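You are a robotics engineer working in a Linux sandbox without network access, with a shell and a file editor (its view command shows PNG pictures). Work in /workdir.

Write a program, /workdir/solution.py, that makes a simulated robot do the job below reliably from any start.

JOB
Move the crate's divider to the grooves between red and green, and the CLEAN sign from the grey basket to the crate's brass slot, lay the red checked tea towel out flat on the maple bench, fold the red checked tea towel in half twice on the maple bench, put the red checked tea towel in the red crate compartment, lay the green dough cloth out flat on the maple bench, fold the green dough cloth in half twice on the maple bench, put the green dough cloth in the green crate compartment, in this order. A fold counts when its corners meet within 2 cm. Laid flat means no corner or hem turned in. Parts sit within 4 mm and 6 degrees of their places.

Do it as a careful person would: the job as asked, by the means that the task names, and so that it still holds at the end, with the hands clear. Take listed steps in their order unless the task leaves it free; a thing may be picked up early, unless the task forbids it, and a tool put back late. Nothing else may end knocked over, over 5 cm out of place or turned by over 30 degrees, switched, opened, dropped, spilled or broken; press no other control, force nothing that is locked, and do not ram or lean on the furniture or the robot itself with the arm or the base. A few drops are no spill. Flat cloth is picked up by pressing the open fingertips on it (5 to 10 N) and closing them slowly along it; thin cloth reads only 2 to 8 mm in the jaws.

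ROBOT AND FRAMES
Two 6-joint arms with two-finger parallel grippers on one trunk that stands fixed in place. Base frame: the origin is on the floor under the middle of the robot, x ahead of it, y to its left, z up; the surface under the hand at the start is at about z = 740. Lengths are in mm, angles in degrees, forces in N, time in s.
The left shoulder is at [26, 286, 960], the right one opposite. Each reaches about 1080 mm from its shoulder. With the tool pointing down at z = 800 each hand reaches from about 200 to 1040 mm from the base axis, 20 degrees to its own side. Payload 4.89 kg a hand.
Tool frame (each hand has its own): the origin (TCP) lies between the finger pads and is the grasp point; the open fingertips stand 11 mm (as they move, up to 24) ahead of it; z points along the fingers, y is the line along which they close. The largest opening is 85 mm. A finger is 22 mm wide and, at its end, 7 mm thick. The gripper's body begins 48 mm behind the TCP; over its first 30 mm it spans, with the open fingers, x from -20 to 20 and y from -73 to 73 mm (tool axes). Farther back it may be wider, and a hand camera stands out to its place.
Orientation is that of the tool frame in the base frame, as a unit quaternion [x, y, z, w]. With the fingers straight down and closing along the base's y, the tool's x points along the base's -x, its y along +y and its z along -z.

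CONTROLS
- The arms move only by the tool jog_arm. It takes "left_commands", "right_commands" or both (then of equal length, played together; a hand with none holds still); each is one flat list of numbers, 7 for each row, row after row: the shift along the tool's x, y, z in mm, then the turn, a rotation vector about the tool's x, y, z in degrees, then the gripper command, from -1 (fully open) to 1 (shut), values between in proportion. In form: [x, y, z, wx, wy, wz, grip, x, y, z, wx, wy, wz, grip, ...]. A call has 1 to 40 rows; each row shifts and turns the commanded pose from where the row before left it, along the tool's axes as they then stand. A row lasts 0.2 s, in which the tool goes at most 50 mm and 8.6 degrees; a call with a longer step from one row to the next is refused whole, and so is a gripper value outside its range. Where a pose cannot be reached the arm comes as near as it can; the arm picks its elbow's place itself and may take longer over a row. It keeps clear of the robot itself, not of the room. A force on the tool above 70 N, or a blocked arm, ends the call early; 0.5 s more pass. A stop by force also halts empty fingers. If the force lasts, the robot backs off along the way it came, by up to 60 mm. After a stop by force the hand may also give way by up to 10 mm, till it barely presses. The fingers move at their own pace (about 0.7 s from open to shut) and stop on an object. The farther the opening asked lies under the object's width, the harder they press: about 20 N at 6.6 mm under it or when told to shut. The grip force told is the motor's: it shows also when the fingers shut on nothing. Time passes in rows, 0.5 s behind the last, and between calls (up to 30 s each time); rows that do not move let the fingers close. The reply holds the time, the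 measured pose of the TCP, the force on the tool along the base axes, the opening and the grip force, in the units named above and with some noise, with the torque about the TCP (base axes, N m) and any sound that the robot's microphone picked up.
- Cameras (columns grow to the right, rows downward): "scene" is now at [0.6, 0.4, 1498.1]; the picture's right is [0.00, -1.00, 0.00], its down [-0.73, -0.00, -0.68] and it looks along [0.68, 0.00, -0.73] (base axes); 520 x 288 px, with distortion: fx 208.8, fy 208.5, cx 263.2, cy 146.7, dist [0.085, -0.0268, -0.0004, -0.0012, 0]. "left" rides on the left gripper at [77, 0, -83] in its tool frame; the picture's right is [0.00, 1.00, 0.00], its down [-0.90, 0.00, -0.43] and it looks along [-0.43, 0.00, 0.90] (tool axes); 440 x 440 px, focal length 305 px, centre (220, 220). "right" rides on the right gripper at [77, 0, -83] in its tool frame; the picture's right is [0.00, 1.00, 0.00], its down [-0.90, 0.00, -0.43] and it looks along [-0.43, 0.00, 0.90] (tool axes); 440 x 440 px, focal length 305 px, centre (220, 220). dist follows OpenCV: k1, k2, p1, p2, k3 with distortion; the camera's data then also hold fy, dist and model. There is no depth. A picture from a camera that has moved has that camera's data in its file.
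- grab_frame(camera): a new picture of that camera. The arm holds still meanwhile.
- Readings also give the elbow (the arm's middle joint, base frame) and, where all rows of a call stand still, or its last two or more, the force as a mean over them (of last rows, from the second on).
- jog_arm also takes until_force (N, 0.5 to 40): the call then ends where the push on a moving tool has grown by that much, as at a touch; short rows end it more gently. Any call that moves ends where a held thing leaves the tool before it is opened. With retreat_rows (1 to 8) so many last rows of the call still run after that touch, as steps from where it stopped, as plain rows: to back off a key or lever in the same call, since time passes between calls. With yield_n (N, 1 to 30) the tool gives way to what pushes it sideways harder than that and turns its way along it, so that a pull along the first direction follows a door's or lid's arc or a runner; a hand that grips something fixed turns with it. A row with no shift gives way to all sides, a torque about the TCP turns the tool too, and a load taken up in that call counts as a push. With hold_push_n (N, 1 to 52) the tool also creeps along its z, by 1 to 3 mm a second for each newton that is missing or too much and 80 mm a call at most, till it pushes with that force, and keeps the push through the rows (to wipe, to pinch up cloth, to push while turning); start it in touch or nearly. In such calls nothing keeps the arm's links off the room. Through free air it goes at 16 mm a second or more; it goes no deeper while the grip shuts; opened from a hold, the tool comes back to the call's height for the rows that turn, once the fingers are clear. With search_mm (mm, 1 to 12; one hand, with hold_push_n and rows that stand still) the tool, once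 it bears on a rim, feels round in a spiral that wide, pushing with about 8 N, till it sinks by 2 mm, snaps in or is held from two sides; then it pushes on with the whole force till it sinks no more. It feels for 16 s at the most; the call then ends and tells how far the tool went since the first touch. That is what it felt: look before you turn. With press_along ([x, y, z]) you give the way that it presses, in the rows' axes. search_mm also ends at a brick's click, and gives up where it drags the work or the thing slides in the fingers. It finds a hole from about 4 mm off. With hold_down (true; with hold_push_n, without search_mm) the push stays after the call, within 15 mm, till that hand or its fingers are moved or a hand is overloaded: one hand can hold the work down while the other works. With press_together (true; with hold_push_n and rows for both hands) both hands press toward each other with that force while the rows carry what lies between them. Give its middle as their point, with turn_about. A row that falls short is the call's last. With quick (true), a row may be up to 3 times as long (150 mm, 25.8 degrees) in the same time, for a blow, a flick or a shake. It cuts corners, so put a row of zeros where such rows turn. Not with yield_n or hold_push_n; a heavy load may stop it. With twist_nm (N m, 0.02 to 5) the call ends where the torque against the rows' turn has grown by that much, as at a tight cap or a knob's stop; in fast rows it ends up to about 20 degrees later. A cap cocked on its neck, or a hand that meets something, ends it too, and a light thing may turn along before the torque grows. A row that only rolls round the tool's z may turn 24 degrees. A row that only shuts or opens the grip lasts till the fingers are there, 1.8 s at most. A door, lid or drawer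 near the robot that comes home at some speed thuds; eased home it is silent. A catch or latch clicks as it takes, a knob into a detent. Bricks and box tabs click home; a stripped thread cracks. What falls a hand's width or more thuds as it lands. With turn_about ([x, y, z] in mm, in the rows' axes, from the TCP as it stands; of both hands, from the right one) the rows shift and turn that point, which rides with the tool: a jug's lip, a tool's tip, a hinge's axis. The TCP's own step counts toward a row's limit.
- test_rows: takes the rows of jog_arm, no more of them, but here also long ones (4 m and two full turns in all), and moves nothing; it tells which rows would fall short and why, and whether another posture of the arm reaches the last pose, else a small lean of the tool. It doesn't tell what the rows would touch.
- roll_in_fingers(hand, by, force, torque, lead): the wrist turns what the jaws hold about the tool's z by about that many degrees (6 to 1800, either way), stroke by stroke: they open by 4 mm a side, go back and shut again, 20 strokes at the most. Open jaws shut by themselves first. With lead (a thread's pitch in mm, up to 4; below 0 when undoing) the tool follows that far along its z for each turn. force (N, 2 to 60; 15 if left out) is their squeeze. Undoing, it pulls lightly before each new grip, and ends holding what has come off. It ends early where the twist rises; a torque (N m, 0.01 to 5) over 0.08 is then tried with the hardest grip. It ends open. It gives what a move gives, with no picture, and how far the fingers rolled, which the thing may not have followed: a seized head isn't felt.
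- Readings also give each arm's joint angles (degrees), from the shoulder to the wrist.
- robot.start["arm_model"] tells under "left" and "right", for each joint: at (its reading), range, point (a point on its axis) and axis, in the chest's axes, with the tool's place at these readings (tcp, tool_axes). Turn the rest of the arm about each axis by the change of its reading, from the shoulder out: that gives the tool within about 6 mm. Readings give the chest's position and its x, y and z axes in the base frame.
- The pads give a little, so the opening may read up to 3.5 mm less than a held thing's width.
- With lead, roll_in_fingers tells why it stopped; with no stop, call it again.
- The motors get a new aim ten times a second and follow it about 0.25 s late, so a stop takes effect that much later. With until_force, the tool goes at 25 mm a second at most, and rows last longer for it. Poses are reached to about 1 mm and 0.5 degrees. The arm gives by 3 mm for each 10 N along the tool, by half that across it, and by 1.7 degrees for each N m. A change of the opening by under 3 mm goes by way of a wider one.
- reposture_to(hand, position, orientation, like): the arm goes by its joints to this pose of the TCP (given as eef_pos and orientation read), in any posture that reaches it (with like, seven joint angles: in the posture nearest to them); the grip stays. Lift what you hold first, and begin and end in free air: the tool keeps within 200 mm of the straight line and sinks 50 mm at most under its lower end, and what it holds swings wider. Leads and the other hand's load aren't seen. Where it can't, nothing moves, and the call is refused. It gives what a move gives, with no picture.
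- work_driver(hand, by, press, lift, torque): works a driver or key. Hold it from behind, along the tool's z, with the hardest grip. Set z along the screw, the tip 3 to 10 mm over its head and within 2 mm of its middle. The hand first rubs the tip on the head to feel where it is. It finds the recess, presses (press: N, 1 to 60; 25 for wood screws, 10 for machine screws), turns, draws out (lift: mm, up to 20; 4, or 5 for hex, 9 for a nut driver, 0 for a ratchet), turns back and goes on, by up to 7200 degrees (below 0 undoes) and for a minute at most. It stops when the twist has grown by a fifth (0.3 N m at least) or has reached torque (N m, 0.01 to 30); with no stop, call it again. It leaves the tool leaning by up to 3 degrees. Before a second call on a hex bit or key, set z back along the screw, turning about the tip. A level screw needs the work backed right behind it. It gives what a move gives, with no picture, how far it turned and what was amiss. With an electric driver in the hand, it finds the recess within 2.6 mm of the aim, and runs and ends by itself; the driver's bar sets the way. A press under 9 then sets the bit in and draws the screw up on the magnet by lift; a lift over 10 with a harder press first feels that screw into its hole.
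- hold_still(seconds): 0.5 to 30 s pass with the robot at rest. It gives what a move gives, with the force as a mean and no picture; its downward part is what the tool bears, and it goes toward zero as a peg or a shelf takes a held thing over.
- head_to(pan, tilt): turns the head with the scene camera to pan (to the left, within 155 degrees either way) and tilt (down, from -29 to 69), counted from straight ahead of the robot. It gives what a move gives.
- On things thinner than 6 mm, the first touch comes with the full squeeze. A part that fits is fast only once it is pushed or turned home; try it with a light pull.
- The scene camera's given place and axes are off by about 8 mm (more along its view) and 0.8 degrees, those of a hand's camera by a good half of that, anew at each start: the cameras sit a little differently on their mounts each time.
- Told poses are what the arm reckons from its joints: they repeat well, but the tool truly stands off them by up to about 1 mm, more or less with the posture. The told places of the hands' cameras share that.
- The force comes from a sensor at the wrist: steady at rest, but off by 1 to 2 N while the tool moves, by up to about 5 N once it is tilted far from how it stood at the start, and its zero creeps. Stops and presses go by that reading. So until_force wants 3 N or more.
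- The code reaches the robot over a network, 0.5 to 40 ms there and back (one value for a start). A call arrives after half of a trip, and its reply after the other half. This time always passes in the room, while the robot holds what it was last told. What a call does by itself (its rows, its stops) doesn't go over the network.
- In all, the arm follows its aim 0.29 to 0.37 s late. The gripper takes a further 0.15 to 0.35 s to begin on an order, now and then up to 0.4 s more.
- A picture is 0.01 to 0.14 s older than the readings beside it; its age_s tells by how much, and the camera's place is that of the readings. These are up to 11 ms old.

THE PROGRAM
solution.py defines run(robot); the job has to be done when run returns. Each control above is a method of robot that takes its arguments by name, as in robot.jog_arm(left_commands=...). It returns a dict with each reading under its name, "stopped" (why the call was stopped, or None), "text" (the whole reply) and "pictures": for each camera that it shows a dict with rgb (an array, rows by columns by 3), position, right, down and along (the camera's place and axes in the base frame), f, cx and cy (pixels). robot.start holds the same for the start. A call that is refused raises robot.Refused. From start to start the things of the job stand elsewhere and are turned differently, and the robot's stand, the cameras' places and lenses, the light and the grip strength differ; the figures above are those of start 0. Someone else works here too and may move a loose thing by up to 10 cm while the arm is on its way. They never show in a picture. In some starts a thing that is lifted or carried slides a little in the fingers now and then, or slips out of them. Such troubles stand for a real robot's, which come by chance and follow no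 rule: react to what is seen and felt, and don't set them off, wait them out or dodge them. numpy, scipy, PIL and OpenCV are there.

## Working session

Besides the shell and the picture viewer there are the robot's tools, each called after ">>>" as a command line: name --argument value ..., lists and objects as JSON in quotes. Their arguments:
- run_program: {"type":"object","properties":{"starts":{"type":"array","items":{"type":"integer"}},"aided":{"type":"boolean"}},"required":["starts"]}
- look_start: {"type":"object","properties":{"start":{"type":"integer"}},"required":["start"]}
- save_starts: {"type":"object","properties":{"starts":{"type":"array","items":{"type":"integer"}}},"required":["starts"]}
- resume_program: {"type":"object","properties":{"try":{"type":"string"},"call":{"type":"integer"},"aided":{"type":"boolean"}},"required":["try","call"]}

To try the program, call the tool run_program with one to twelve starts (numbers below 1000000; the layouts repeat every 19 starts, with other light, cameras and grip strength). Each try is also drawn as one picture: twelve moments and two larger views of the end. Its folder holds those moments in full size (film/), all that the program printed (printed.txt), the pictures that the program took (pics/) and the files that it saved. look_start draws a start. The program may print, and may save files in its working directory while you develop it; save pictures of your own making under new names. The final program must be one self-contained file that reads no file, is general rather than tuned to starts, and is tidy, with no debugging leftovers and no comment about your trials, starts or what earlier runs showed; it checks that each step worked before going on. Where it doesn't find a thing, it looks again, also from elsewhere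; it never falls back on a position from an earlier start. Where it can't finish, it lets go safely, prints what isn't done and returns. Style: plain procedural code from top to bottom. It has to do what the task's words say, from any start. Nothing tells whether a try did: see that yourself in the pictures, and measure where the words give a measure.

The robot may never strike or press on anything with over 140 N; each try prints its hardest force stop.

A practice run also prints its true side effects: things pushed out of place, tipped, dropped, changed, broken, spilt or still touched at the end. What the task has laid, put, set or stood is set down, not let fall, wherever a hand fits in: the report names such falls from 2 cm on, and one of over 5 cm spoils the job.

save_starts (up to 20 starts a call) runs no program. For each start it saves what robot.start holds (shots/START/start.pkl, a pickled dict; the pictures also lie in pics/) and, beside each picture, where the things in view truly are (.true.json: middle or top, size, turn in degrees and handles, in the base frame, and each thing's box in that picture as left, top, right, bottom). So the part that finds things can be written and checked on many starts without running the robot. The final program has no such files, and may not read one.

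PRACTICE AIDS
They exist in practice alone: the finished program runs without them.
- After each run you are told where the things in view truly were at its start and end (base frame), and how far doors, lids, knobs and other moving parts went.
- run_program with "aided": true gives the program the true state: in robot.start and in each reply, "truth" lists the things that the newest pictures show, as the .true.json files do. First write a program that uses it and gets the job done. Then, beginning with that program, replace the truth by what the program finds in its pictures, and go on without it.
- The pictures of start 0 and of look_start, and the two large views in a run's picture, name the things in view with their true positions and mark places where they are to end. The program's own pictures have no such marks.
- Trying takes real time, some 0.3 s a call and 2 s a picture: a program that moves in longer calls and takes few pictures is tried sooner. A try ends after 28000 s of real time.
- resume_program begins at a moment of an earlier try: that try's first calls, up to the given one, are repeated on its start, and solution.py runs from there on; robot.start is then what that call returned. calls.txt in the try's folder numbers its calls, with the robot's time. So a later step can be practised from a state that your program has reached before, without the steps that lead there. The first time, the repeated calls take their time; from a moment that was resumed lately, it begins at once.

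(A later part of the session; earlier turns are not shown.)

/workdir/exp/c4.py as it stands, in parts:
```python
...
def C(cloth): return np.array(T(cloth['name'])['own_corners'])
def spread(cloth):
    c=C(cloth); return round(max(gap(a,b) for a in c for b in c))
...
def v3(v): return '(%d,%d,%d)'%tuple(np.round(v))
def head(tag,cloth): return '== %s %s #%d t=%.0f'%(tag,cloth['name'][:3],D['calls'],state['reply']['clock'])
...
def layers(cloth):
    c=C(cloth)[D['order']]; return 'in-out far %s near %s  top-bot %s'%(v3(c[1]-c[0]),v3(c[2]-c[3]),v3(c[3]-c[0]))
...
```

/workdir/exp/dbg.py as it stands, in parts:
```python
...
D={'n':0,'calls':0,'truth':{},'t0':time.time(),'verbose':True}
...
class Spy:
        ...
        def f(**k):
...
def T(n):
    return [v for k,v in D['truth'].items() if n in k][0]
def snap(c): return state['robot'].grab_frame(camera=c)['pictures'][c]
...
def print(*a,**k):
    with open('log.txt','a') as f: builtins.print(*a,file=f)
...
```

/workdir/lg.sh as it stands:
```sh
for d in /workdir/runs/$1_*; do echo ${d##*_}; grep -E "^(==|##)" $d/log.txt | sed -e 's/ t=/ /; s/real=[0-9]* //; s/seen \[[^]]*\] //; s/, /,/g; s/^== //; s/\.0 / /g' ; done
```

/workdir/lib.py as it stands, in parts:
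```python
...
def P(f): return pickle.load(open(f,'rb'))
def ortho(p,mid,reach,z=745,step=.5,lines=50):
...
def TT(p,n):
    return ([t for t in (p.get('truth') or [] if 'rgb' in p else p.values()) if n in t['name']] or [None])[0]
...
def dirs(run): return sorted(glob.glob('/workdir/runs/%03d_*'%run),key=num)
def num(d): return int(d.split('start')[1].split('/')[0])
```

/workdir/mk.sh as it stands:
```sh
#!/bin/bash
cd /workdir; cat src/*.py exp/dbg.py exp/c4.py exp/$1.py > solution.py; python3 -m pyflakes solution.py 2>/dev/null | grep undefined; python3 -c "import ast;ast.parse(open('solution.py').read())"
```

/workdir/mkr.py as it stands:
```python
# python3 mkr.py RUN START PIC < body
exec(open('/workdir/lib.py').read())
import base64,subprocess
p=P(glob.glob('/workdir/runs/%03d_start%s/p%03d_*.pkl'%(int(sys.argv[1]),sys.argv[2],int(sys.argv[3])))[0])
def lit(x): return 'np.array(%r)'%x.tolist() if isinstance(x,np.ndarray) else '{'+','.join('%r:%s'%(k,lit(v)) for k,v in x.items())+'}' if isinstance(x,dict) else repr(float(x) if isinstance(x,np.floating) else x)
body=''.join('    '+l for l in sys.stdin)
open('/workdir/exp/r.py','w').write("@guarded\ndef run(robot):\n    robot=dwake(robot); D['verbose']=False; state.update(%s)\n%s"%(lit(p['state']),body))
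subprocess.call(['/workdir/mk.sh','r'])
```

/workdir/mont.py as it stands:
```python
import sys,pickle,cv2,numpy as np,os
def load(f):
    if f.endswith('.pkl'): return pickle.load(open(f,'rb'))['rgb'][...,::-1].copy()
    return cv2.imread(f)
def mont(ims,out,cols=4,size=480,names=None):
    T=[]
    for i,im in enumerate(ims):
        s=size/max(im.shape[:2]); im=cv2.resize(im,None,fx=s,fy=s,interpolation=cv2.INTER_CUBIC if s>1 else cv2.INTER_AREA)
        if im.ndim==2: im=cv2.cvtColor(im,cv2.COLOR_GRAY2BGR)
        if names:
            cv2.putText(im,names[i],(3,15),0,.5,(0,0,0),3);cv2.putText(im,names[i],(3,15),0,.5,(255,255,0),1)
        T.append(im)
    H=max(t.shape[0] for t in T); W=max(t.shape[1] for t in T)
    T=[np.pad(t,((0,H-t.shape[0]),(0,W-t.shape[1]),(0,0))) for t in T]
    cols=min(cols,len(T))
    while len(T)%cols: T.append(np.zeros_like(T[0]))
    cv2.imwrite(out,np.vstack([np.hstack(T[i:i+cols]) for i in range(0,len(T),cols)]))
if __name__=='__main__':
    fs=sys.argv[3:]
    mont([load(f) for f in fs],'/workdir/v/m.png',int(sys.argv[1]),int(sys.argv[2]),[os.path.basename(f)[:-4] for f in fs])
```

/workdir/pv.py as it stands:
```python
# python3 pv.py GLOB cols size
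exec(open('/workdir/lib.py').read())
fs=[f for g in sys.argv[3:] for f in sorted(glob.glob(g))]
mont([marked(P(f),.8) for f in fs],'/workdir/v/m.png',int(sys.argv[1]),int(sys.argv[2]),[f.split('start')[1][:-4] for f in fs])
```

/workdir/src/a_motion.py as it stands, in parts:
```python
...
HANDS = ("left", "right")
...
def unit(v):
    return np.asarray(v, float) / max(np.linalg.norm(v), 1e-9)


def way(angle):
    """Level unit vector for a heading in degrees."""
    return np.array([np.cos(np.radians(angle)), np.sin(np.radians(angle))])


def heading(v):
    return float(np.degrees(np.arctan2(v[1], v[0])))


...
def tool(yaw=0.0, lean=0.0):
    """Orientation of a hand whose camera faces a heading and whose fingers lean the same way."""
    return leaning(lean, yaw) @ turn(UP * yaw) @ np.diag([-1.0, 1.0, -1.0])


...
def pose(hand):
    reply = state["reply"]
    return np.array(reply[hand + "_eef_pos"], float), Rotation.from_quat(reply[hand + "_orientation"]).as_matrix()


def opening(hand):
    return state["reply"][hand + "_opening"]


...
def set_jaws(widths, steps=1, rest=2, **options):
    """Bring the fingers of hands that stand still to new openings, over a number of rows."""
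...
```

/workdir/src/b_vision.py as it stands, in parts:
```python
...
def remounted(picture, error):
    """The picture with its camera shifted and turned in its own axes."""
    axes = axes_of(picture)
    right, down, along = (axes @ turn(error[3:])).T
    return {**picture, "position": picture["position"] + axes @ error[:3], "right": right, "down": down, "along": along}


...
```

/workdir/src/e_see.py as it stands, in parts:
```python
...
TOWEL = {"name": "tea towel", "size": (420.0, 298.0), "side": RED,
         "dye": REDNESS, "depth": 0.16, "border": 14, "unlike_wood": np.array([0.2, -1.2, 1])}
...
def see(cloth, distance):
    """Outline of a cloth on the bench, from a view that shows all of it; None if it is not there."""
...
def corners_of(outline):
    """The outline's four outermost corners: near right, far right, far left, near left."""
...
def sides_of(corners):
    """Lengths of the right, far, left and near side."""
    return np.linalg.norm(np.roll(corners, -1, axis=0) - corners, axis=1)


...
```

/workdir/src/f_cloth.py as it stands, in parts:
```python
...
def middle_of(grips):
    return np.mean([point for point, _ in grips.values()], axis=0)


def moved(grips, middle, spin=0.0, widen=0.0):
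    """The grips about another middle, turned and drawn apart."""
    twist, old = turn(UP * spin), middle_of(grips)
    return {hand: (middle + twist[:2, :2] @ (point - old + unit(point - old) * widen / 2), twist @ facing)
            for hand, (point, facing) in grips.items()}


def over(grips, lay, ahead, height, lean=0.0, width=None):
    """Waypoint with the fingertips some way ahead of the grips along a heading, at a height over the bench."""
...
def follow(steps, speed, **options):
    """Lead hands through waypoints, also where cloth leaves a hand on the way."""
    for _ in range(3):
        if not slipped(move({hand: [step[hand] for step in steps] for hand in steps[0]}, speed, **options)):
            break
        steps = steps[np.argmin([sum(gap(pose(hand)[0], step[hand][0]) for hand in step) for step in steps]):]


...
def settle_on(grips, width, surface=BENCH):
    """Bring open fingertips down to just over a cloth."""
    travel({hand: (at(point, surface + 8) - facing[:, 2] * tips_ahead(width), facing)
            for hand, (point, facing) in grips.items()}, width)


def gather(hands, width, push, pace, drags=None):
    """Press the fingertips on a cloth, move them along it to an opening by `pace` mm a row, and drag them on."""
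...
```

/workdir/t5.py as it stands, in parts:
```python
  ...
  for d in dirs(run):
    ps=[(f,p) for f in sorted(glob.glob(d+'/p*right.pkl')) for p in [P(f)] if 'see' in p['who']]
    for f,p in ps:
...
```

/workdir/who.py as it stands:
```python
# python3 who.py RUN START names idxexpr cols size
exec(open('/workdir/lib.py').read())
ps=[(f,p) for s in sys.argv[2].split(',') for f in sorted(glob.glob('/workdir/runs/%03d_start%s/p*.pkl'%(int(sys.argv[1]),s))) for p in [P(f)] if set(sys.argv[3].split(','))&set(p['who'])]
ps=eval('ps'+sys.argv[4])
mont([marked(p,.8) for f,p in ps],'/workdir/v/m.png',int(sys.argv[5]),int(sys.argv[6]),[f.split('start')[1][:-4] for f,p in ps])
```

>>> run_program --starts '[0,1,2,3,7,16,18,11]' --aided true

```text
start 0: the program ran to its end; ended at 467 s after 152 calls; force stops 0; side effects: none; picture: runs/038_start0/film.png
truly, at the start (base frame, mm): linen crate middle [734.0, -473.0, 765.0], turned 109.0 degrees; crate divider middle [576.0, -529.0, 779.0], turned 109.0 degrees; clean sign middle [436.0, 289.0, 781.0], turned -86.0 degrees; red checked tea towel middle [717.0, 308.0, 759.0], its own corners [[808.0, 422.0, 746.0], [613.0, 412.0, 768.0], [653.0, 195.0, 747.0], [811.0, 207.0, 749.0]], 32% lying open; maple bench top [810.0, -10.0, 740.0], turned 90.0 degrees; red crate compartment top [641.0, -506.0, 746.0], turned 109.0 degrees; green dough cloth middle [545.0, 298.0, 758.0], its own corners [[617.0, 385.0, 767.0], [445.0, 386.0, 753.0], [459.0, 193.0, 745.0], [645.0, 208.0, 745.0]], 45% lying open; green crate compartment top [827.0, -440.0, 746.0], turned 109.0 degrees; grey wash basket middle [629.0, 302.0, 767.0], turned -86.0 degrees
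truly, at the end (base frame, mm): linen crate middle [599.0, -467.0, 765.0], turned 90.0 degrees; crate divider middle [431.0, -468.0, 779.0], turned 90.0 degrees; clean sign middle [422.0, 340.0, 781.0], turned -90.0 degrees; red checked tea towel middle [436.0, -458.0, 779.0], its own corners [[426.0, -293.0, 741.0], [384.0, -341.0, 725.0], [451.0, -589.0, 761.0], [451.0, -548.0, 747.0]], 26% lying open; maple bench top [810.0, -10.0, 740.0], turned 90.0 degrees; red crate compartment top [500.0, -467.0, 746.0], turned 90.0 degrees; green dough cloth middle [696.0, -459.0, 768.0], its own corners [[666.0, -537.0, 747.0], [643.0, -480.0, 747.0], [670.0, -494.0, 747.0], [696.0, -528.0, 748.0]], 17% lying open; green crate compartment top [698.0, -466.0, 746.0], turned 90.0 degrees; grey wash basket middle [615.0, 340.0, 767.0], turned -90.0 degrees

start 1: the program ran to its end; ended at 400 s after 133 calls; force stops 0; side effects: none; picture: runs/038_start1/film.png
truly, at the start (base frame, mm): linen crate middle [664.0, -253.0, 765.0], turned -59.0 degrees; crate divider middle [808.0, -167.0, 779.0], turned -59.0 degrees; clean sign middle [430.0, 476.0, 781.0], turned -89.0 degrees; red checked tea towel middle [711.0, 479.0, 759.0], its own corners [[809.0, 588.0, 746.0], [613.0, 588.0, 768.0], [642.0, 370.0, 747.0], [799.0, 373.0, 749.0]], 32% lying open; maple bench top [810.0, 190.0, 740.0], turned 90.0 degrees; red crate compartment top [748.0, -203.0, 746.0], turned -59.0 degrees; green dough cloth middle [539.0, 478.0, 758.0], its own corners [[616.0, 561.0, 767.0], [444.0, 572.0, 753.0], [448.0, 378.0, 745.0], [633.0, 383.0, 745.0]], 47% lying open; green crate compartment top [578.0, -304.0, 746.0], turned -59.0 degrees; grey wash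 basket middle [623.0, 478.0, 767.0], turned -89.0 degrees
truly, at the end (base frame, mm): linen crate middle [624.0, -360.0, 765.0], turned -83.0 degrees; crate divider middle [790.0, -339.0, 779.0], turned -83.0 degrees; clean sign middle [417.0, 386.0, 781.0], turned -90.0 degrees; red checked tea towel middle [669.0, -356.0, 761.0], its own corners [[695.0, -443.0, 751.0], [651.0, -450.0, 747.0], [616.0, -458.0, 747.0], [698.0, -441.0, 749.0]], 19% lying open; maple bench top [810.0, 190.0, 740.0], turned 90.0 degrees; red crate compartment top [721.0, -348.0, 746.0], turned -83.0 degrees; green dough cloth middle [524.0, -378.0, 759.0], its own corners [[478.0, -459.0, 748.0], [480.0, -456.0, 747.0], [508.0, -465.0, 748.0], [508.0, -440.0, 761.0]], 26% lying open; green crate compartment top [525.0, -372.0, 746.0], turned -83.0 degrees; grey wash basket middle [610.0, 385.0, 767.0], turned -90.0 degrees

start 2: the program ran to its end; ended at 414 s after 130 calls; force stops 0; side effects: none; picture: runs/038_start2/film.png
truly, at the start (base frame, mm): linen crate middle [693.0, -387.0, 765.0], turned -163.0 degrees; crate divider middle [741.0, -547.0, 779.0], turned -163.0 degrees; clean sign middle [432.0, 245.0, 781.0], turned -87.0 degrees; red checked tea towel middle [713.0, 262.0, 759.0], its own corners [[805.0, 376.0, 746.0], [609.0, 366.0, 768.0], [649.0, 149.0, 747.0], [806.0, 160.0, 749.0]], 32% lying open; maple bench top [810.0, -10.0, 740.0], turned 90.0 degrees; red crate compartment top [722.0, -481.0, 746.0], turned -163.0 degrees; green dough cloth middle [541.0, 252.0, 758.0], its own corners [[613.0, 339.0, 767.0], [441.0, 341.0, 753.0], [455.0, 148.0, 745.0], [640.0, 162.0, 745.0]], 46% lying open; green crate compartment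 top [665.0, -291.0, 746.0], turned -163.0 degrees; grey wash basket middle [625.0, 256.0, 767.0], turned -87.0 degrees
truly, at the end (base frame, mm): linen crate middle [595.0, -442.0, 765.0], turned -92.0 degrees; crate divider middle [763.0, -449.0, 779.0], turned -92.0 degrees; clean sign middle [409.0, 348.0, 781.0], turned -90.0 degrees; red checked tea towel middle [630.0, -465.0, 763.0], its own corners [[593.0, -540.0, 747.0], [565.0, -536.0, 748.0], [540.0, -536.0, 747.0], [626.0, -557.0, 748.0]], 20% lying open; maple bench top [810.0, -10.0, 740.0], turned 90.0 degrees; red crate compartment top [694.0, -446.0, 746.0], turned -92.0 degrees; green dough cloth middle [504.0, -437.0, 755.0], its own corners [[429.0, -506.0, 747.0], [448.0, -495.0, 747.0], [485.0, -523.0, 747.0], [443.0, -496.0, 761.0]], 28% lying open; green crate compartment top [496.0, -438.0, 746.0], turned -92.0 degrees; grey wash basket middle [602.0, 349.0, 767.0], turned -90.0 degrees

start 3: the program ran to its end; ended at 428 s after 139 calls; force stops 0; side effects: none; picture: runs/038_start3/film.png
truly, at the start (base frame, mm): linen crate middle [657.0, -360.0, 765.0], turned 56.0 degrees; crate divider middle [518.0, -267.0, 779.0], turned 56.0 degrees; clean sign middle [387.0, 401.0, 781.0], turned -102.0 degrees; red checked tea towel middle [662.0, 343.0, 759.0], its own corners [[781.0, 429.0, 746.0], [590.0, 471.0, 767.0], [571.0, 252.0, 747.0], [726.0, 221.0, 749.0]], 33% lying open; maple bench top [760.0, 40.0, 740.0], turned 90.0 degrees; red crate compartment top [575.0, -305.0, 746.0], turned 56.0 degrees; green dough cloth middle [494.0, 380.0, 758.0], its own corners [[586.0, 445.0, 767.0], [421.0, 492.0, 753.0], [383.0, 301.0, 745.0], [566.0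, 266.0, 745.0]], 46% lying open; green crate compartment top [740.0, -415.0, 746.0], turned 56.0 degrees; grey wash basket middle [576.0, 361.0, 767.0], turned -102.0 degrees
truly, at the end (base frame, mm): linen crate middle [532.0, -441.0, 765.0], turned 88.0 degrees; crate divider middle [365.0, -434.0, 779.0], turned 88.0 degrees; clean sign middle [375.0, 383.0, 781.0], turned -91.0 degrees; red checked tea towel middle [423.0, -459.0, 767.0], its own corners [[388.0, -557.0, 751.0], [434.0, -558.0, 755.0], [438.0, -559.0, 747.0], [391.0, -537.0, 747.0]], 22% lying open; maple bench top [760.0, 40.0, 740.0], turned 90.0 degrees; red crate compartment top [433.0, -438.0, 746.0], turned 88.0 degrees; green dough cloth middle [594.0, -446.0, 761.0], its own corners [[502.0, -474.0, 747.0], [537.0, -483.0, 747.0], [558.0, -495.0, 747.0], [523.0, -498.0, 763.0]], 27% lying open; green crate compartment top [631.0, -445.0, 746.0], turned 88.0 degrees; grey wash basket middle [568.0, 381.0, 767.0], turned -91.0 degrees

start 7: the program ran to its end; ended at 417 s after 133 calls; force stops 0; side effects: none; picture: runs/038_start7/film.png
truly, at the start (base frame, mm): linen crate middle [923.0, -213.0, 765.0], turned 121.0 degrees; crate divider middle [780.0, -300.0, 779.0], turned 121.0 degrees; clean sign middle [485.0, 515.0, 781.0], turned -100.0 degrees; red checked tea towel middle [762.0, 464.0, 759.0], its own corners [[879.0, 553.0, 746.0], [687.0, 591.0, 768.0], [672.0, 371.0, 747.0], [828.0, 343.0, 749.0]], 33% lying open; maple bench top [860.0, 140.0, 740.0], turned 90.0 degrees; red crate compartment top [839.0, -264.0, 746.0], turned 121.0 degrees; green dough cloth middle [593.0, 497.0, 758.0], its own corners [[684.0, 564.0,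 766.0], [517.0, 607.0, 753.0], [484.0, 416.0, 745.0], [667.0, 385.0, 745.0]], 46% lying open; green crate compartment top [1008.0, -162.0, 746.0], turned 121.0 degrees; grey wash basket middle [675.0, 480.0, 767.0], turned -100.0 degrees
truly, at the end (base frame, mm): linen crate middle [573.0, -397.0, 765.0], turned 90.0 degrees; crate divider middle [406.0, -396.0, 779.0], turned 90.0 degrees; clean sign middle [474.0, 345.0, 781.0], turned -90.0 degrees; red checked tea towel middle [460.0, -399.0, 770.0], its own corners [[391.0, -473.0, 784.0], [445.0, -457.0, 792.0], [421.0, -502.0, 748.0], [416.0, -496.0, 747.0]], 23% lying open; maple bench top [860.0, 140.0, 740.0], turned 90.0 degrees; red crate compartment top [475.0, -396.0, 746.0], turned 90.0 degrees; green dough cloth middle [630.0, -406.0, 762.0], its own corners [[554.0, -458.0, 747.0], [576.0, -444.0, 747.0], [602.0, -494.0, 747.0], [593.0, -420.0, 766.0]], 23% lying open; green crate compartment top [673.0, -397.0, 746.0], turned 90.0 degrees; grey wash basket middle [667.0, 344.0, 767.0], turned -90.0 degrees

start 16: the program ran to its end; ended at 397 s after 153 calls; force stops 0; side effects: linen crate is still touched; dough cloth is still touched; picture: runs/038_start16/film.png
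truly, at the start (base frame, mm): linen crate middle [502.0, -292.0, 765.0], turned -90.0 degrees; crate divider middle [670.0, -292.0, 779.0], turned -90.0 degrees; clean sign middle [331.0, 221.0, 781.0], turned -84.0 degrees; red checked tea towel middle [610.0, 250.0, 759.0], its own corners [[698.0, 368.0, 746.0], [503.0, 350.0, 768.0], [551.0, 135.0, 747.0], [708.0, 152.0, 749.0]], 32% lying open; maple bench top [710.0, -10.0, 740.0], turned 90.0 degrees; red crate compartment top [601.0, -292.0, 746.0], turned -90.0 degrees; green dough cloth middle [439.0, 233.0, 758.0], its own corners [[508.0, 323.0, 767.0], [336.0, 318.0, 753.0], [358.0, 125.0, 745.0], [542.0, 147.0, 745.0]], 47% lying open; green crate compartment top [403.0, -292.0, 746.0], turned -90.0 degrees; grey wash basket middle [523.0, 241.0, 767.0], turned -84.0 degrees
truly, at the end (base frame, mm): linen crate middle [577.0, -439.0, 765.0], turned -91.0 degrees; crate divider middle [744.0, -441.0, 779.0], turned -91.0 degrees; clean sign middle [358.0, 379.0, 781.0], turned -90.0 degrees; red checked tea towel middle [589.0, -440.0, 761.0], its own corners [[627.0, -469.0, 759.0], [493.0, -463.0, 749.0], [491.0, -517.0, 747.0], [562.0, -539.0, 748.0]], 23% lying open; maple bench top [710.0, -10.0, 740.0], turned 90.0 degrees; green dough cloth middle [461.0, -434.0, 762.0], its own corners [[407.0, -493.0, 747.0], [482.0, -430.0, 747.0], [467.0, -470.0, 747.0], [402.0, -482.0, 755.0]], 20% lying open; green crate compartment top [477.0, -438.0, 746.0], turned -91.0 degrees; grey wash basket middle [551.0, 379.0, 767.0], turned -90.0 degrees

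start 18: the program ran to its end; ended at 401 s after 139 calls; force stops 0; side effects: none; picture: runs/038_start18/film.png
truly, at the start (base frame, mm): linen crate middle [765.0, -359.0, 765.0], turned -51.0 degrees; crate divider middle [896.0, -255.0, 779.0], turned -51.0 degrees; clean sign middle [488.0, 286.0, 781.0], turned -88.0 degrees; red checked tea towel middle [770.0, 296.0, 759.0], its own corners [[864.0, 408.0, 746.0], [669.0, 403.0, 768.0], [703.0, 185.0, 747.0], [860.0, 192.0, 749.0]], 32% lying open; maple bench top [860.0, 40.0, 740.0], turned 90.0 degrees; red crate compartment top [842.0, -298.0, 746.0], turned -51.0 degrees; green dough cloth middle [598.0, 291.0, 758.0], its own corners [[672.0, 376.0, 766.0], [500.0, 383.0, 753.0], [509.0, 189.0, 745.0], [694.0, 198.0, 745.0]], 46% lying open; green crate compartment top [688.0, -421.0, 746.0], turned -51.0 degrees; grey wash basket middle [681.0, 293.0, 767.0], turned -88.0 degrees
truly, at the end (base frame, mm): linen crate middle [651.0, -445.0, 765.0], turned -89.0 degrees; crate divider middle [818.0, -442.0, 779.0], turned -89.0 degrees; clean sign middle [458.0, 311.0, 781.0], turned -90.0 degrees; red checked tea towel middle [691.0, -446.0, 760.0], its own corners [[706.0, -530.0, 747.0], [659.0, -533.0, 747.0], [623.0, -553.0, 748.0], [703.0, -542.0, 748.0]], 23% lying open; maple bench top [860.0, 40.0, 740.0], turned 90.0 degrees; red crate compartment top [749.0, -443.0, 746.0], turned -89.0 degrees; green dough cloth middle [536.0, -453.0, 767.0], its own corners [[470.0, -504.0, 747.0], [531.0, -513.0, 747.0], [547.0, -521.0, 756.0], [483.0, -503.0, 761.0]], 21% lying open; grey wash basket middle [651.0, 310.0, 767.0], turned -90.0 degrees

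start 11: the program ran to its end; ended at 436 s after 142 calls; force stops 0; side effects: dough cloth is still touched; picture: runs/038_start11/film.png
truly, at the start (base frame, mm): linen crate middle [943.0, -299.0, 765.0], turned -144.0 degrees; crate divider middle [1042.0, -434.0, 779.0], turned -144.0 degrees; clean sign middle [434.0, 453.0, 781.0], turned -100.0 degrees; red checked tea towel middle [710.0, 403.0, 759.0], its own corners [[827.0, 493.0, 746.0], [634.0, 530.0, 768.0], [622.0, 309.0, 747.0], [777.0, 283.0, 749.0]], 33% lying open; maple bench top [810.0, 90.0, 740.0], turned 90.0 degrees; red crate compartment top [1001.0, -379.0, 746.0], turned -144.0 degrees; green dough cloth middle [541.0, 435.0, 758.0], its own corners [[632.0, 502.0, 766.0], [465.0, 545.0, 753.0], [433.0, 353.0, 745.0], [616.0, 324.0, 745.0]], 46% lying open; green crate compartment top [884.0, -219.0, 746.0], turned -144.0 degrees; grey wash basket middle [623.0, 419.0, 767.0], turned -100.0 degrees
truly, at the end (base frame, mm): linen crate middle [577.0, -441.0, 765.0], turned -92.0 degrees; crate divider middle [744.0, -446.0, 779.0], turned -92.0 degrees; clean sign middle [400.0, 360.0, 781.0], turned -90.0 degrees; red checked tea towel middle [614.0, -452.0, 763.0], its own corners [[598.0, -542.0, 747.0], [600.0, -551.0, 758.0], [568.0, -552.0, 747.0], [667.0, -541.0, 747.0]], 20% lying open; maple bench top [810.0, 90.0, 740.0], turned 90.0 degrees; green dough cloth middle [473.0, -435.0, 763.0], its own corners [[378.0, -451.0, 790.0], [411.0, -453.0, 747.0], [508.0, -516.0, 747.0], [416.0, -513.0, 760.0]], 26% lying open; green crate compartment top [477.0, -439.0, 746.0], turned -92.0 degrees; grey wash basket middle [593.0, 359.0, 767.0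], turned -90.0 degrees
truly, parts that move: second window handle turns from 0 (shut) to 90 (open) degrees: 0 at the start, 0 to 0 on the way, 0 at the end
```

```bash
cd /workdir; sed -i 's/s\/err.\*\/\/; //' lg.sh; bash lg.sh 038 | sed -e 's/in-out //; s/\. / /g'
```

```text
start0
## {'w1': 40,'bias': 3,'w2': 40,'part': 0.33}
flat tea #56 143 84/20 100/7
F1 tea #66 172 [300 207 304 213.] far (-3,-8,3) near (0,-8,2)
   hang far (-99,-89,10) near (14,-47,20)  top-bot (-134,-17,1) [10.0,10.4]
F2 tea #81 212 [238 223 149 135.] far (-39,-50,0) near (74,-119,0)  top-bot (-126,50,0) S 140
   carry far (-28,-262,101) near (1,-266,100)  top-bot (-54,-49,0) [84.8,3.2]
ST tea #92 245 far (23,-256,6) near (67,-248,35)  top-bot (-44,-49,-15) S 299 0.26 832.0
flat dou #120 359 85/30x 100/8
F1 dou #128 382 [279 140 285 135.] far (4,-11,1) near (5,-4,4)
   hang far (9,-7,10) near (-21,12,16)  top-bot (2,-31,6) [2.8,4.0]
F2 dou #143 434 [126 150 125 138.] far (6,-6,0) near (34,12,0)  top-bot (6,-70,0) S 70
   carry far (21,-5,14) near (-18,9,37)  top-bot (9,-40,16) [85.2,6.4]
ST dou #152 467 far (27,-14,0) near (30,9,1)  top-bot (23,-57,0) S 72 0.17 817.0
start1
## {'w1': 40,'bias': 3,'w2': 0,'part': 0.45}
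flat tea #50 124 78/20 100/7
F1 tea #60 152 [299 206 303 212.] far (-2,-5,3) near (0,-8,2)
   hang far (2,-6,17) near (-9,-11,1)  top-bot (-19,3,14) [9.9,3.0]
F2 tea #73 191 [149 233 152 213.] far (33,4,0) near (-1,-13,1)  top-bot (9,0,2) S 33
   carry far (2,14,20) near (-19,-7,2)  top-bot (-27,14,4) [85.1,6.5]
ST tea #82 224 far (3,2,-2) near (-35,-9,0)  top-bot (-44,-8,-4) S 84 0.19 798.0
flat dou #103 305 86/21 100/13
F1 dou #111 330 [282 141 284 134.] far (7,-8,1) near (9,2,5)
   hang far (-2,-10,14) near (-18,-5,33)  top-bot (-25,21,0) [4.2,12.2]
F2 dou #124 365 [155 137 124 132.] far (-4,-5,9) near (31,-5,28)  top-bot (-43,13,0) S 45
   carry far (-4,-15,14) near (-25,5,44)  top-bot (-10,-1,-2) [85.1,5.7]
ST dou #133 400 far (28,-9,1) near (30,19,13)  top-bot (-2,-3,1) S 38 0.26 792.0
start11
## {'w1': 40,'bias': 3,'w2': 0,'part': 0.45}
flat tea #56 160 81/20 98/19 100/7
F1 tea #64 184 [308 207 305 212.] far (-6,-3,5) near (-7,-5,1)
   hang far (1,1,27) near (-3,-9,3)  top-bot (-33,-7,23) [9.1,4.4]
F2 tea #77 225 [171 225 152 188.] far (99,0,-2) near (-10,-10,0)  top-bot (32,-12,-2) S 99
   carry far (19,0,42) near (-5,7,-10)  top-bot (-19,1,24) [85.1,6.5]
ST tea #86 260 far (68,3,0) near (-33,-2,-11)  top-bot (3,-8,11) S 99 0.2 815.0
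flat dou #106 337 89/28 100/10
F1 dou #114 359 [281 140 285 135.] far (4,-11,0) near (6,-2,10)
   hang far (-15,-29,36) near (-3,-62,16)  top-bot (-71,35,1) [4.0,11.6]
F2 dou #127 400 [145 135 136 155.] far (31,-52,3) near (19,-46,4)  top-bot (-83,20,0) S 135
   carry far (43,-49,71) near (-14,-88,80)  top-bot (-12,35,-55) [85.1,3.6]
## CRASH Traceback (most recent call last):
start16
## {'w1': 40,'bias': 3,'w2': 40,'part': 0.45}
flat tea #48 122 81/25 100/9
F1 tea #58 147 [300 207 303 210.] far (-2,-4,4) near (3,-9,2)
   hang far (-105,-70,7) near (-7,-46,22)  top-bot (-108,-33,1) [8.8,10.0]
F2 tea #73 188 [144 218 155 227.] far (-48,-82,1) near (45,-83,-9)  top-bot (-144,-1,9) S 144
   carry far (26,-91,-38) near (-32,-45,43)  top-bot (5,-30,-122) [85.2,4.5]
ST tea #82 223 far (-64,-70,-11) near (-2,-55,-11)  top-bot (-134,7,-1) S 145 0.24 802.0
flat dou #102 292 85/17 100/12
F1 dou #112 316 [284 140 282 134.] far (6,-8,1) near (15,-2,10)
   hang far (-4,-38,6) near (-8,12,16)  top-bot (-20,-45,-18) [4.8,3.5]
F2 dou #127 362 [147 156 155 137.] far (-28,-11,4) near (11,7,2)  top-bot (-68,-50,0) S 84
   carry far (-11,-37,-2) near (-29,21,30)  top-bot (-19,-69,-41) [85.2,5.5]
## CRASH Traceback (most recent call last):
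start18
## {'w1': 40,'bias': 3,'w2': 40,'part': 0.45}
flat tea #49 118 78/31 100/7
F1 tea #59 148 [303 209 306 211.] far (-6,-8,2) near (-3,-8,2)
   hang far (-9,-17,16) near (1,-9,2)  top-bot (-28,-10,21) [3.5,3.5]
F2 tea #74 196 [161 229 141 213.] far (-21,-22,0) near (-14,-7,4)  top-bot (-34,-17,6) S 55
   carry far (-13,-9,29) near (-6,-2,-9)  top-bot (-19,6,10) [84.8,4.5]
ST tea #83 231 far (-3,-11,1) near (-36,-21,1)  top-bot (-47,-3,0) S 86 0.24 798.0
flat dou #104 305 92/31 100/17
F1 dou #112 327 [278 141 285 137.] far (2,-12,1) near (10,-5,15)
   hang far (6,-13,4) near (-39,13,36)  top-bot (-19,-3,-33) [3.2,4.0]
F2 dou #128 371 [171 152 148 125.] far (8,-12,-1) near (20,-7,12)  top-bot (-59,11,-1) S 71
   carry far (-9,-1,26) near (-29,3,33)  top-bot (15,16,-51) [85.2,6.8]
ST dou #139 401 far (16,-8,9) near (13,1,14)  top-bot (-61,9,0) S 79 0.21 822.0
start2
## {'w1': 40,'bias': 3,'w2': 0,'part': 0.33}
flat tea #49 124 85/21 99/9
F1 tea #57 149 [302 201 306 211.] far (-7,-1,4) near (0,-8,0)
   hang far (-3,-4,20) near (3,-9,-1)  top-bot (-22,7,18) [5.5,3.2]
F2 tea #70 188 [161 224 153 209.] far (36,-16,0) near (-6,-10,-1)  top-bot (12,1,3) S 39
   carry far (-8,-1,24) near (-3,-13,-1)  top-bot (-16,7,16) [85.1,7.2]
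ST tea #79 222 far (33,-16,1) near (-25,-1,-1)  top-bot (-27,4,1) S 87 0.2 810.0
flat dou #100 309 87/26 100/17
F1 dou #108 336 [281 141 285 135.] far (2,-7,1) near (13,-1,14)
   hang far (12,-15,19) near (-15,8,35)  top-bot (-29,0,-5) [4.0,4.8]
F2 dou #121 386 [145 151 139 139.] far (16,-15,0) near (15,8,16)  top-bot (-20,-7,0) S 37
   carry far (0,-11,14) near (-22,11,22)  top-bot (1,-11,-17) [85.1,8.4]
ST dou #130 414 far (37,-28,0) near (14,10,14)  top-bot (-19,-11,0) S 59 0.28 786.0
start3
## {'w1': 40,'bias': 3,'w2': 40,'part': 0.33}
flat tea #49 130 80/33 100/8
F1 tea #59 160 [303 206 305 212.] far (-4,-1,4) near (-1,-11,-1)
   hang far (-10,-8,14) near (6,-9,2)  top-bot (-35,-10,23) [4.4,3.6]
F2 tea #74 213 [131 232 150 207.] far (18,-16,0) near (1,-13,-9)  top-bot (5,-10,10) S 24
   carry far (26,24,11) near (-7,-14,16)  top-bot (-16,-11,48) [85.3,5.7]
ST tea #83 245 far (3,20,-4) near (2,-2,-7)  top-bot (48,0,3) S 52 0.18 833.0
flat dou #103 320 86/25 100/16
F1 dou #113 344 [272 139 285 132.] far (13,-10,2) near (28,-29,14)
   hang far (1,-8,-8) near (-43,-5,59)  top-bot (-6,10,-34) [3.6,3.1]
F2 dou #130 395 [149 149 138 123.] far (13,-8,-1) near (23,-16,5)  top-bot (-47,2,-1) S 61
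   carry far (2,-8,16) near (-20,-17,28)  top-bot (4,3,-34) [85.3,7.6]
ST dou #139 428 far (21,-12,0) near (21,-24,16)  top-bot (-35,9,0) S 60 0.27 783.0
start7
## {'w1': 40,'bias': 3,'w2': 0,'part': 0.45}
flat tea #49 126 83/19 100/8
F1 tea #59 149 [299 207 306 212.] far (-1,-8,3) near (0,-11,3)
   hang far (-105,-54,10) near (-9,-55,16)  top-bot (-110,-9,7) [6.8,10.1]
F2 tea #72 194 [142 212 143 225.] far (-64,-51,0) near (45,-72,-11)  top-bot (-128,26,11) S 131
   carry far (-26,-59,59) near (-57,-34,49)  top-bot (-4,5,31) [85.1,6.5]
ST tea #83 232 far (25,-23,-37) near (-24,-45,-44)  top-bot (54,16,8) S 67 0.23 820.0
flat dou #103 312 89/20 100/14
F1 dou #111 334 [282 140 284 135.] far (7,-13,1) near (11,-3,13)
   hang far (25,-23,17) near (-43,5,39)  top-bot (1,-6,-1) [3.6,4.3]
F2 dou #124 383 [156 147 134 131.] far (31,-35,0) near (35,5,21)  top-bot (-25,-5,0) S 64
   carry far (-4,-32,22) near (-13,42,45)  top-bot (1,-1,-18) [85.1,4.9]
ST dou #133 417 far (26,-50,0) near (39,38,19)  top-bot (-22,-14,0) S 77 0.23 814.0
```

```bash
cd /workdir; grep -h jog runs/038_start{7,3}/log.txt | sed -e 's/, /,/g; s/\.[0-9]\([],]\)/\1/g' | cut -c1-200; python3 who.py 38 1,2,7 fold_again,lag,stow "[:24]" 8 250
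```

```text
  #47 jog 17r 2s t=122 l [781,187,791] F[-0,0,-0] o63.2 g0.1 r [782,-220,792] F[-0,-0,0] o63.5 g0.0 stopped in row 3 (left hand): the held thing left the tool; the comman 
  #36 jog 36r 17s t=71 l [689,156,1082] F[-0,-1,0] o2.1 g42.1 r [690,-204,1082] F[-0,1,-0] o2.3 g43.2 stopped in row 33 (left hand): the force on the tool changed by as muc 
  #45 jog 10r 5s t=114 l [488,166,1081] F[-0,-2,0] o2.3 g42.8 r [489,-215,1081] F[-0,1,0] o2.3 g42.7 stopped in row 10 (left hand): the force on the tool changed by as muc 
  #66 jog 8r 2s t=192 r [585,-89,768] F[0,-0,0] o28.8 g0.1 stopped in row 2 (right hand): the held thing left the tool; the comma 
  #81 jog 15r 5s t=244 r [455,-478,789] F[5,-2,3] o29.6 g0.1  ['right hand out of reach,approached as far as the ']
  #82 jog 18r 2s t=245 r [453,-477,798] F[2,-0,0] o30.0 g0.0  ['right hand out of reach,approached as far as the ']
  #116 jog 28r 15s t=355 l [584,90,767] F[-0,-0,0] o4.4 g3.5 stopped in row 24 (left hand): the held thing left the tool; the comma 
```

View /workdir/v/m.png

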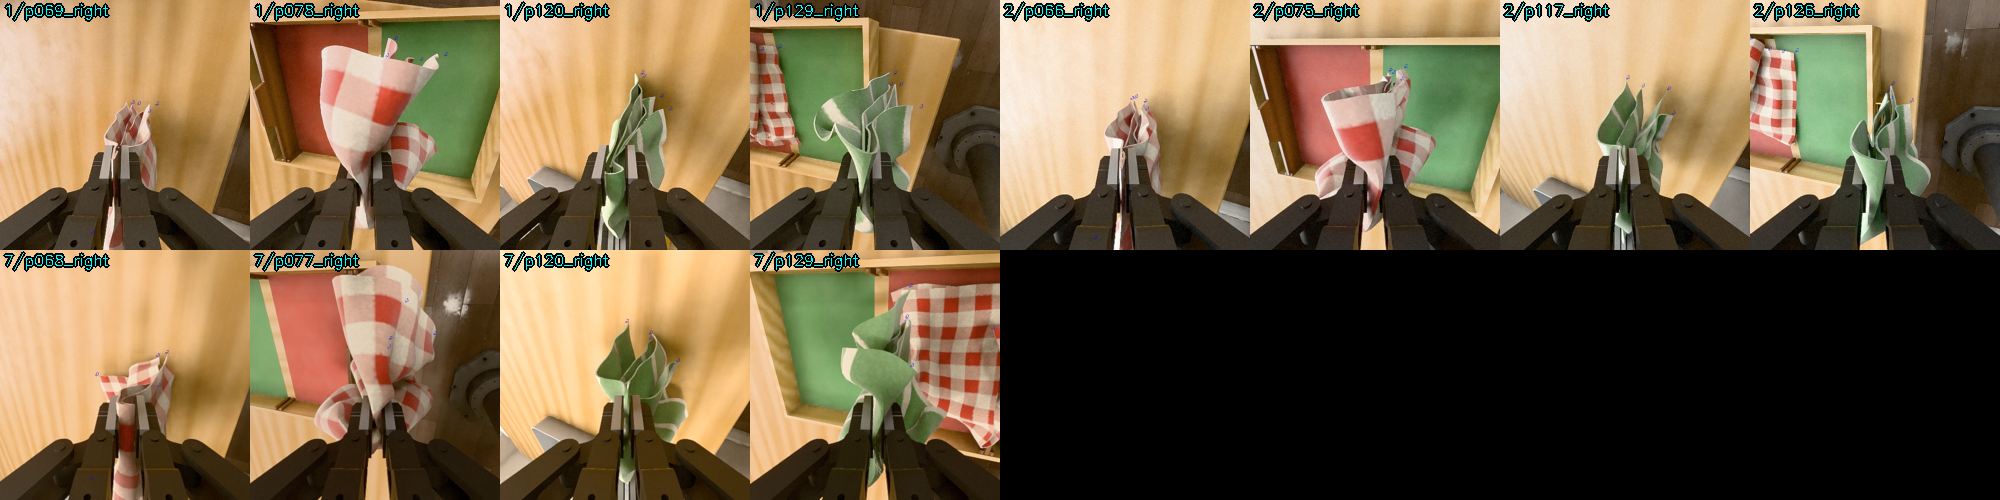

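```bash
cd /workdir && cat > pk.py <<'E'
# python3 pk.py RUN tag(F1|F2|ST) cols size [cloth]
exec(open('/workdir/lib.py').read())
import re
ims=[]
for d in dirs(int(sys.argv[1])):
    for l in open(d+'/log.txt'):
        m=re.match(r'== (%s) (%s) #(\d+)'%(sys.argv[2],(sys.argv[5:] or [r'\w+'])[0]),l)
        if not m: continue
        fs=[f for f in sorted(glob.glob(d+'/p*right.pkl')) if int(f[-13:-10])<=int(m[3])]
        p=P(fs[-1]); t=TT(p,{'tea':'towel','dou':'dough'}[m[2]]); p=remounted(p,p['state']['mounts']['right']); r=175 if m[1]=='F1' else 140
        im,px=ortho(p,t['centre'],r,748,2*r/int(sys.argv[4]),0); cv2.putText(im,'%d %s %s'%(num(d),m[1],m[3]),(3,14),0,.5,(0,0,0),1); ims.append(im)
mont(ims,'/workdir/v/m.png',int(sys.argv[3]),int(sys.argv[4]))
E
python3 pk.py 38 F2 8 250
```

```text
(no output)
```

View /workdir/v/m.png

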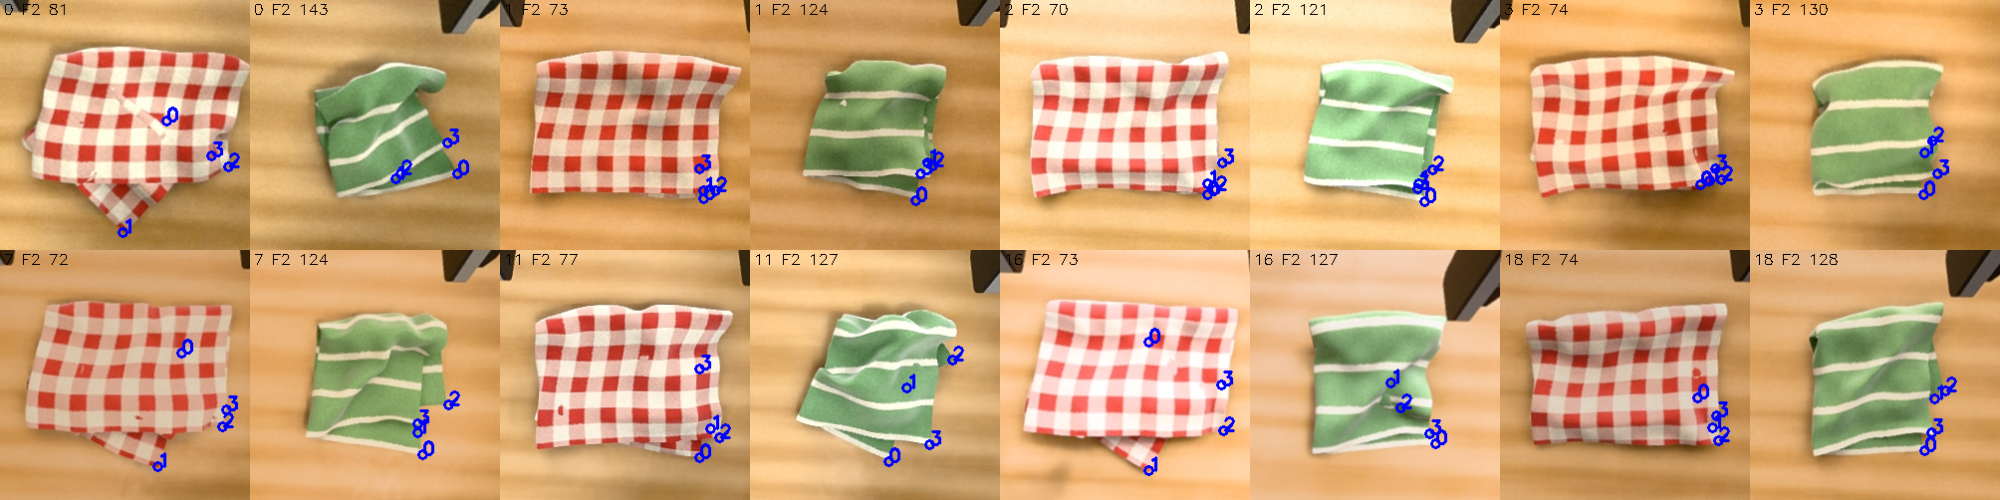

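```bash
cd /workdir && python3 - <<'E'
exec(open('lib.py').read())
ims=[]
for s,a,b in ((2,100,108),(3,103,113),(18,104,112)):
  for n in (a,b):
    p=P('runs/038_start%d/p%03d_right.pkl'%(s,n)); t=TT(p,'dough'); p=remounted(p,p['state']['mounts']['right']); print(s,n,np.array(t['own_corners'])[:,2],t['top_z'])
    ims.append(ortho(p,t['centre'],165,744,.7,0)[0])
mont(ims,'v/m.png',3,460)
E
```

```text
2 100 [741. 742. 741. 756.] 757.0
2 108 [741. 741. 742. 755.] 758.0
3 103 [743. 741. 741. 756.] 756.0
3 113 [741. 741. 743. 755.] 766.0
18 104 [743. 741. 741. 756.] 757.0
18 112 [741. 741. 742. 756.] 758.0
```

View /workdir/v/m.png

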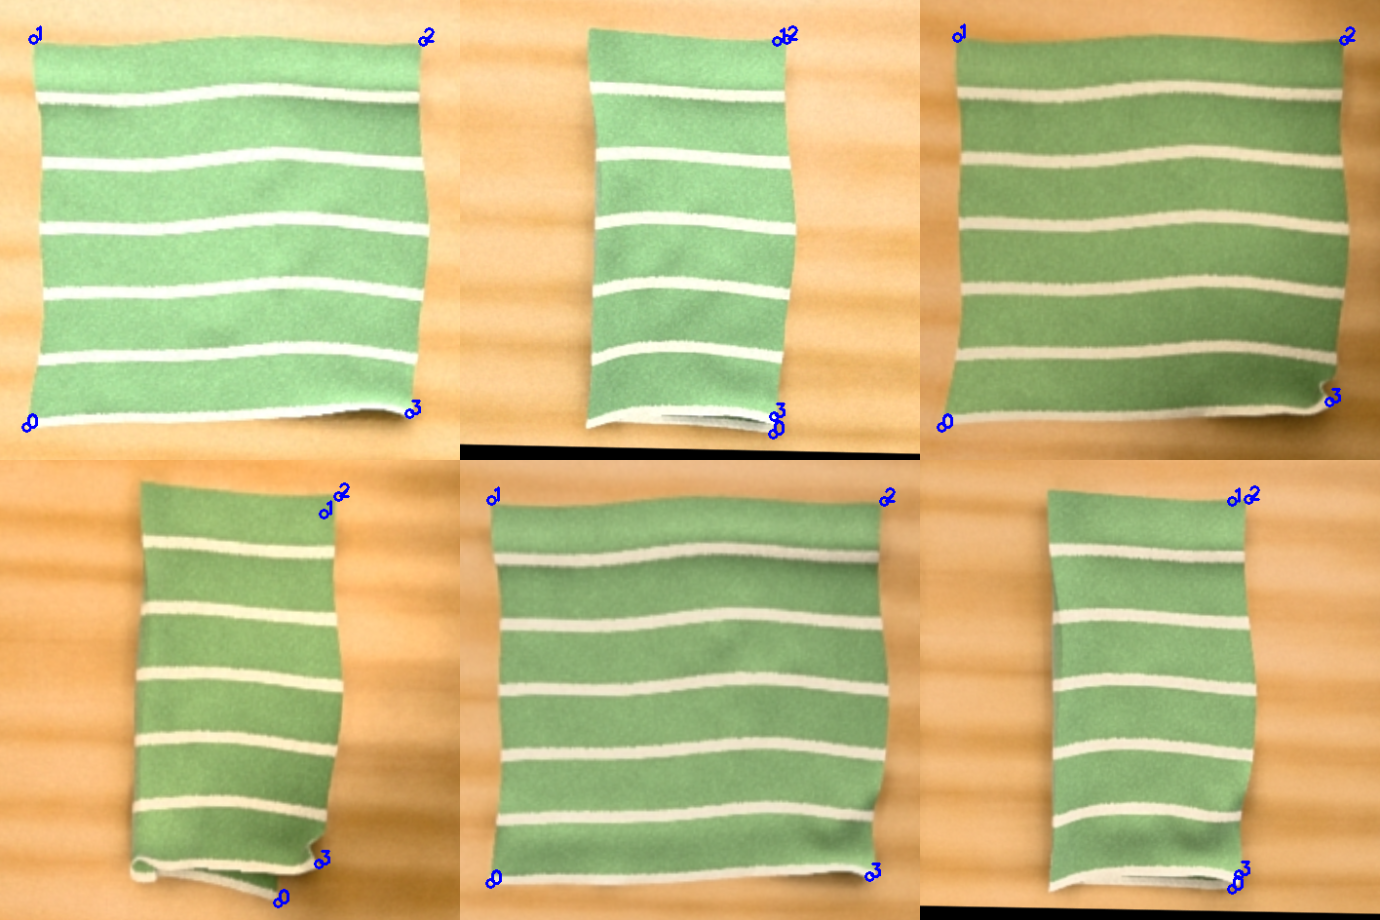

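```bash
cd /workdir
cat >> exp/c4.py <<'E'
def corner_grips(q,ids,depth=29,lean=25):
    g={}
    for h,i in zip(HANDS,ids):
        inw=unit(unit(q[i-1]-q[i])+unit(q[i-3]-q[i])); g[h]=(q[i]+inw*depth,tool(heading(inw),lean))
    return g
def order2(cloth):
    c=C(cloth); i=np.argsort(c[:,0]); n=sorted(i[:2],key=lambda k:-c[k,2]); f=[[j for j in i[2:] if (j-k)%2][0] for k in n]
    D['order']=[f[1],f[0],n[0],n[1]]
def rel(tag,cloth):
    snap('right'); p,R=pose('right'); print('==   ',tag,*[v3(c-p-R[:,2]*24) for c in C(cloth)[D['order']]],[opening(h) for h in HANDS])
def result(tag,cloth):
    q=corners_of(see(cloth,340)); print(head(tag,cloth),sides_of(q).round(),layers(cloth),'S',spread(cloth),T(cloth['name'])['top_z']); return q
def foldH(cloth,q,depth=29,lean=25):
    g=corner_grips(q,(3,0),depth,lean); settle_on(g,70); gather(g,0,5,6); rel('gathered',cloth); snap('left')
    L=cloth['size'][1]-depth*.7; e=unit(q[1]+q[2]-q[0]-q[3]); G=moved(g,middle_of(g),-heading(e))
    follow([over(g,0,30,L/2),over(G,0,30,L+30)],130,rest=2); rel('hang',cloth)
    follow([over(G,0,45,L-15),over(G,0,L+20,60),over(G,0,L+50,60),over(G,0,L*.8+50,L*.4),over(G,0,L*.5+50,L*.45),over(G,0,L*.2+60,70)],130,rest=2); rel('over',cloth); snap('left')
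    t=C(cloth)[D['order'][:2],:2].mean(0); G=moved(G,middle_of(G)+t+depth*way(45)-G['right'][0])
    follow([over(G,0,5,40),over(G,0,0,16)],80,rest=2); rel('down',cloth)
    set_jaws({h:50 for h in g},rest=0); rel('open',cloth)
    return result('F2',cloth)
E
python3 mkr.py 38 2 57 <<'E'
c=TOWEL; q=corners_of(see(c,400)); order2(c); print(layers(c))
foldH(c,q)
E
```

```text
(no output)
```

>>> resume_program --try "038_start2" --call 57 --aided true

```text
start 2: the program ran to its end; ended at 181 s after 17 calls; force stops 0; side effects: none; picture: runs/039_start2/film.png
truly, at the start (base frame, mm): linen crate middle [693.0, -387.0, 765.0], turned -163.0 degrees; crate divider middle [741.0, -547.0, 779.0], turned -163.0 degrees; clean sign middle [432.0, 245.0, 781.0], turned -87.0 degrees; red checked tea towel middle [713.0, 262.0, 759.0], its own corners [[805.0, 376.0, 746.0], [609.0, 366.0, 768.0], [649.0, 149.0, 747.0], [806.0, 160.0, 749.0]], 32% lying open; maple bench top [810.0, -10.0, 740.0], turned 90.0 degrees; red crate compartment top [722.0, -481.0, 746.0], turned -163.0 degrees; green dough cloth middle [541.0, 252.0, 758.0], its own corners [[613.0, 339.0, 767.0], [441.0, 341.0, 753.0], [455.0, 148.0, 745.0], [640.0, 162.0, 745.0]], 46% lying open; green crate compartment top [665.0, -291.0, 746.0], turned -163.0 degrees; grey wash basket middle [625.0, 256.0, 767.0], turned -87.0 degrees
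truly, at the end (base frame, mm): linen crate middle [635.0, -441.0, 765.0], turned -92.0 degrees; crate divider middle [803.0, -445.0, 779.0], turned -92.0 degrees; clean sign middle [409.0, 348.0, 781.0], turned -90.0 degrees; red checked tea towel middle [615.0, 27.0, 750.0], its own corners [[518.0, 19.0, 741.0], [641.0, 97.0, 745.0], [560.0, -65.0, 741.0], [577.0, -133.0, 749.0]], 28% lying open; maple bench top [810.0, -10.0, 740.0], turned 90.0 degrees; green dough cloth middle [521.0, 350.0, 758.0], its own corners [[616.0, 434.0, 745.0], [424.0, 444.0, 753.0], [426.0, 250.0, 745.0], [624.0, 255.0, 745.0]], 50% lying open; green crate compartment top [536.0, -438.0, 746.0], turned -92.0 degrees; grey wash basket middle [602.0, 349.0, 767.0], turned -90.0 degrees
```

```bash
cd /workdir; cat runs/039*/log.txt | cut -c1-250; python3 pv.py 5 380 'runs/039*/p*.pkl'
```

```text
in-out far (7,1,-4) near (0,8,0)  top-bot (-292,-10,-3)
==    gathered (266,-18,-1) (281,-13,-4) (-13,-11,-5) (-17,-18,-3) [2.5, 2.1]
==    hang (20,-14,-252) (49,126,-304) (-27,197,-168) (-17,-18,-4) [2.5, 2.1]
==    over (-4,-22,-64) (-55,124,-69) (66,201,-62) (-17,-18,-4) [2.5, 2.1]
==    down (3,-90,-5) (-49,57,-14) (74,136,-10) (-17,-18,-3) [2.5, 2.1]
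==    open (10,-98,-7) (-49,54,-15) (74,132,-11) (-4,-31,-10) [50.0, 50.4]
== F2 tea #17 t=181 [ 79. 258. 163. 279.] in-out far (-59,152,-8) near (81,162,4)  top-bot (-17,68,-8) S 239 775.0
```

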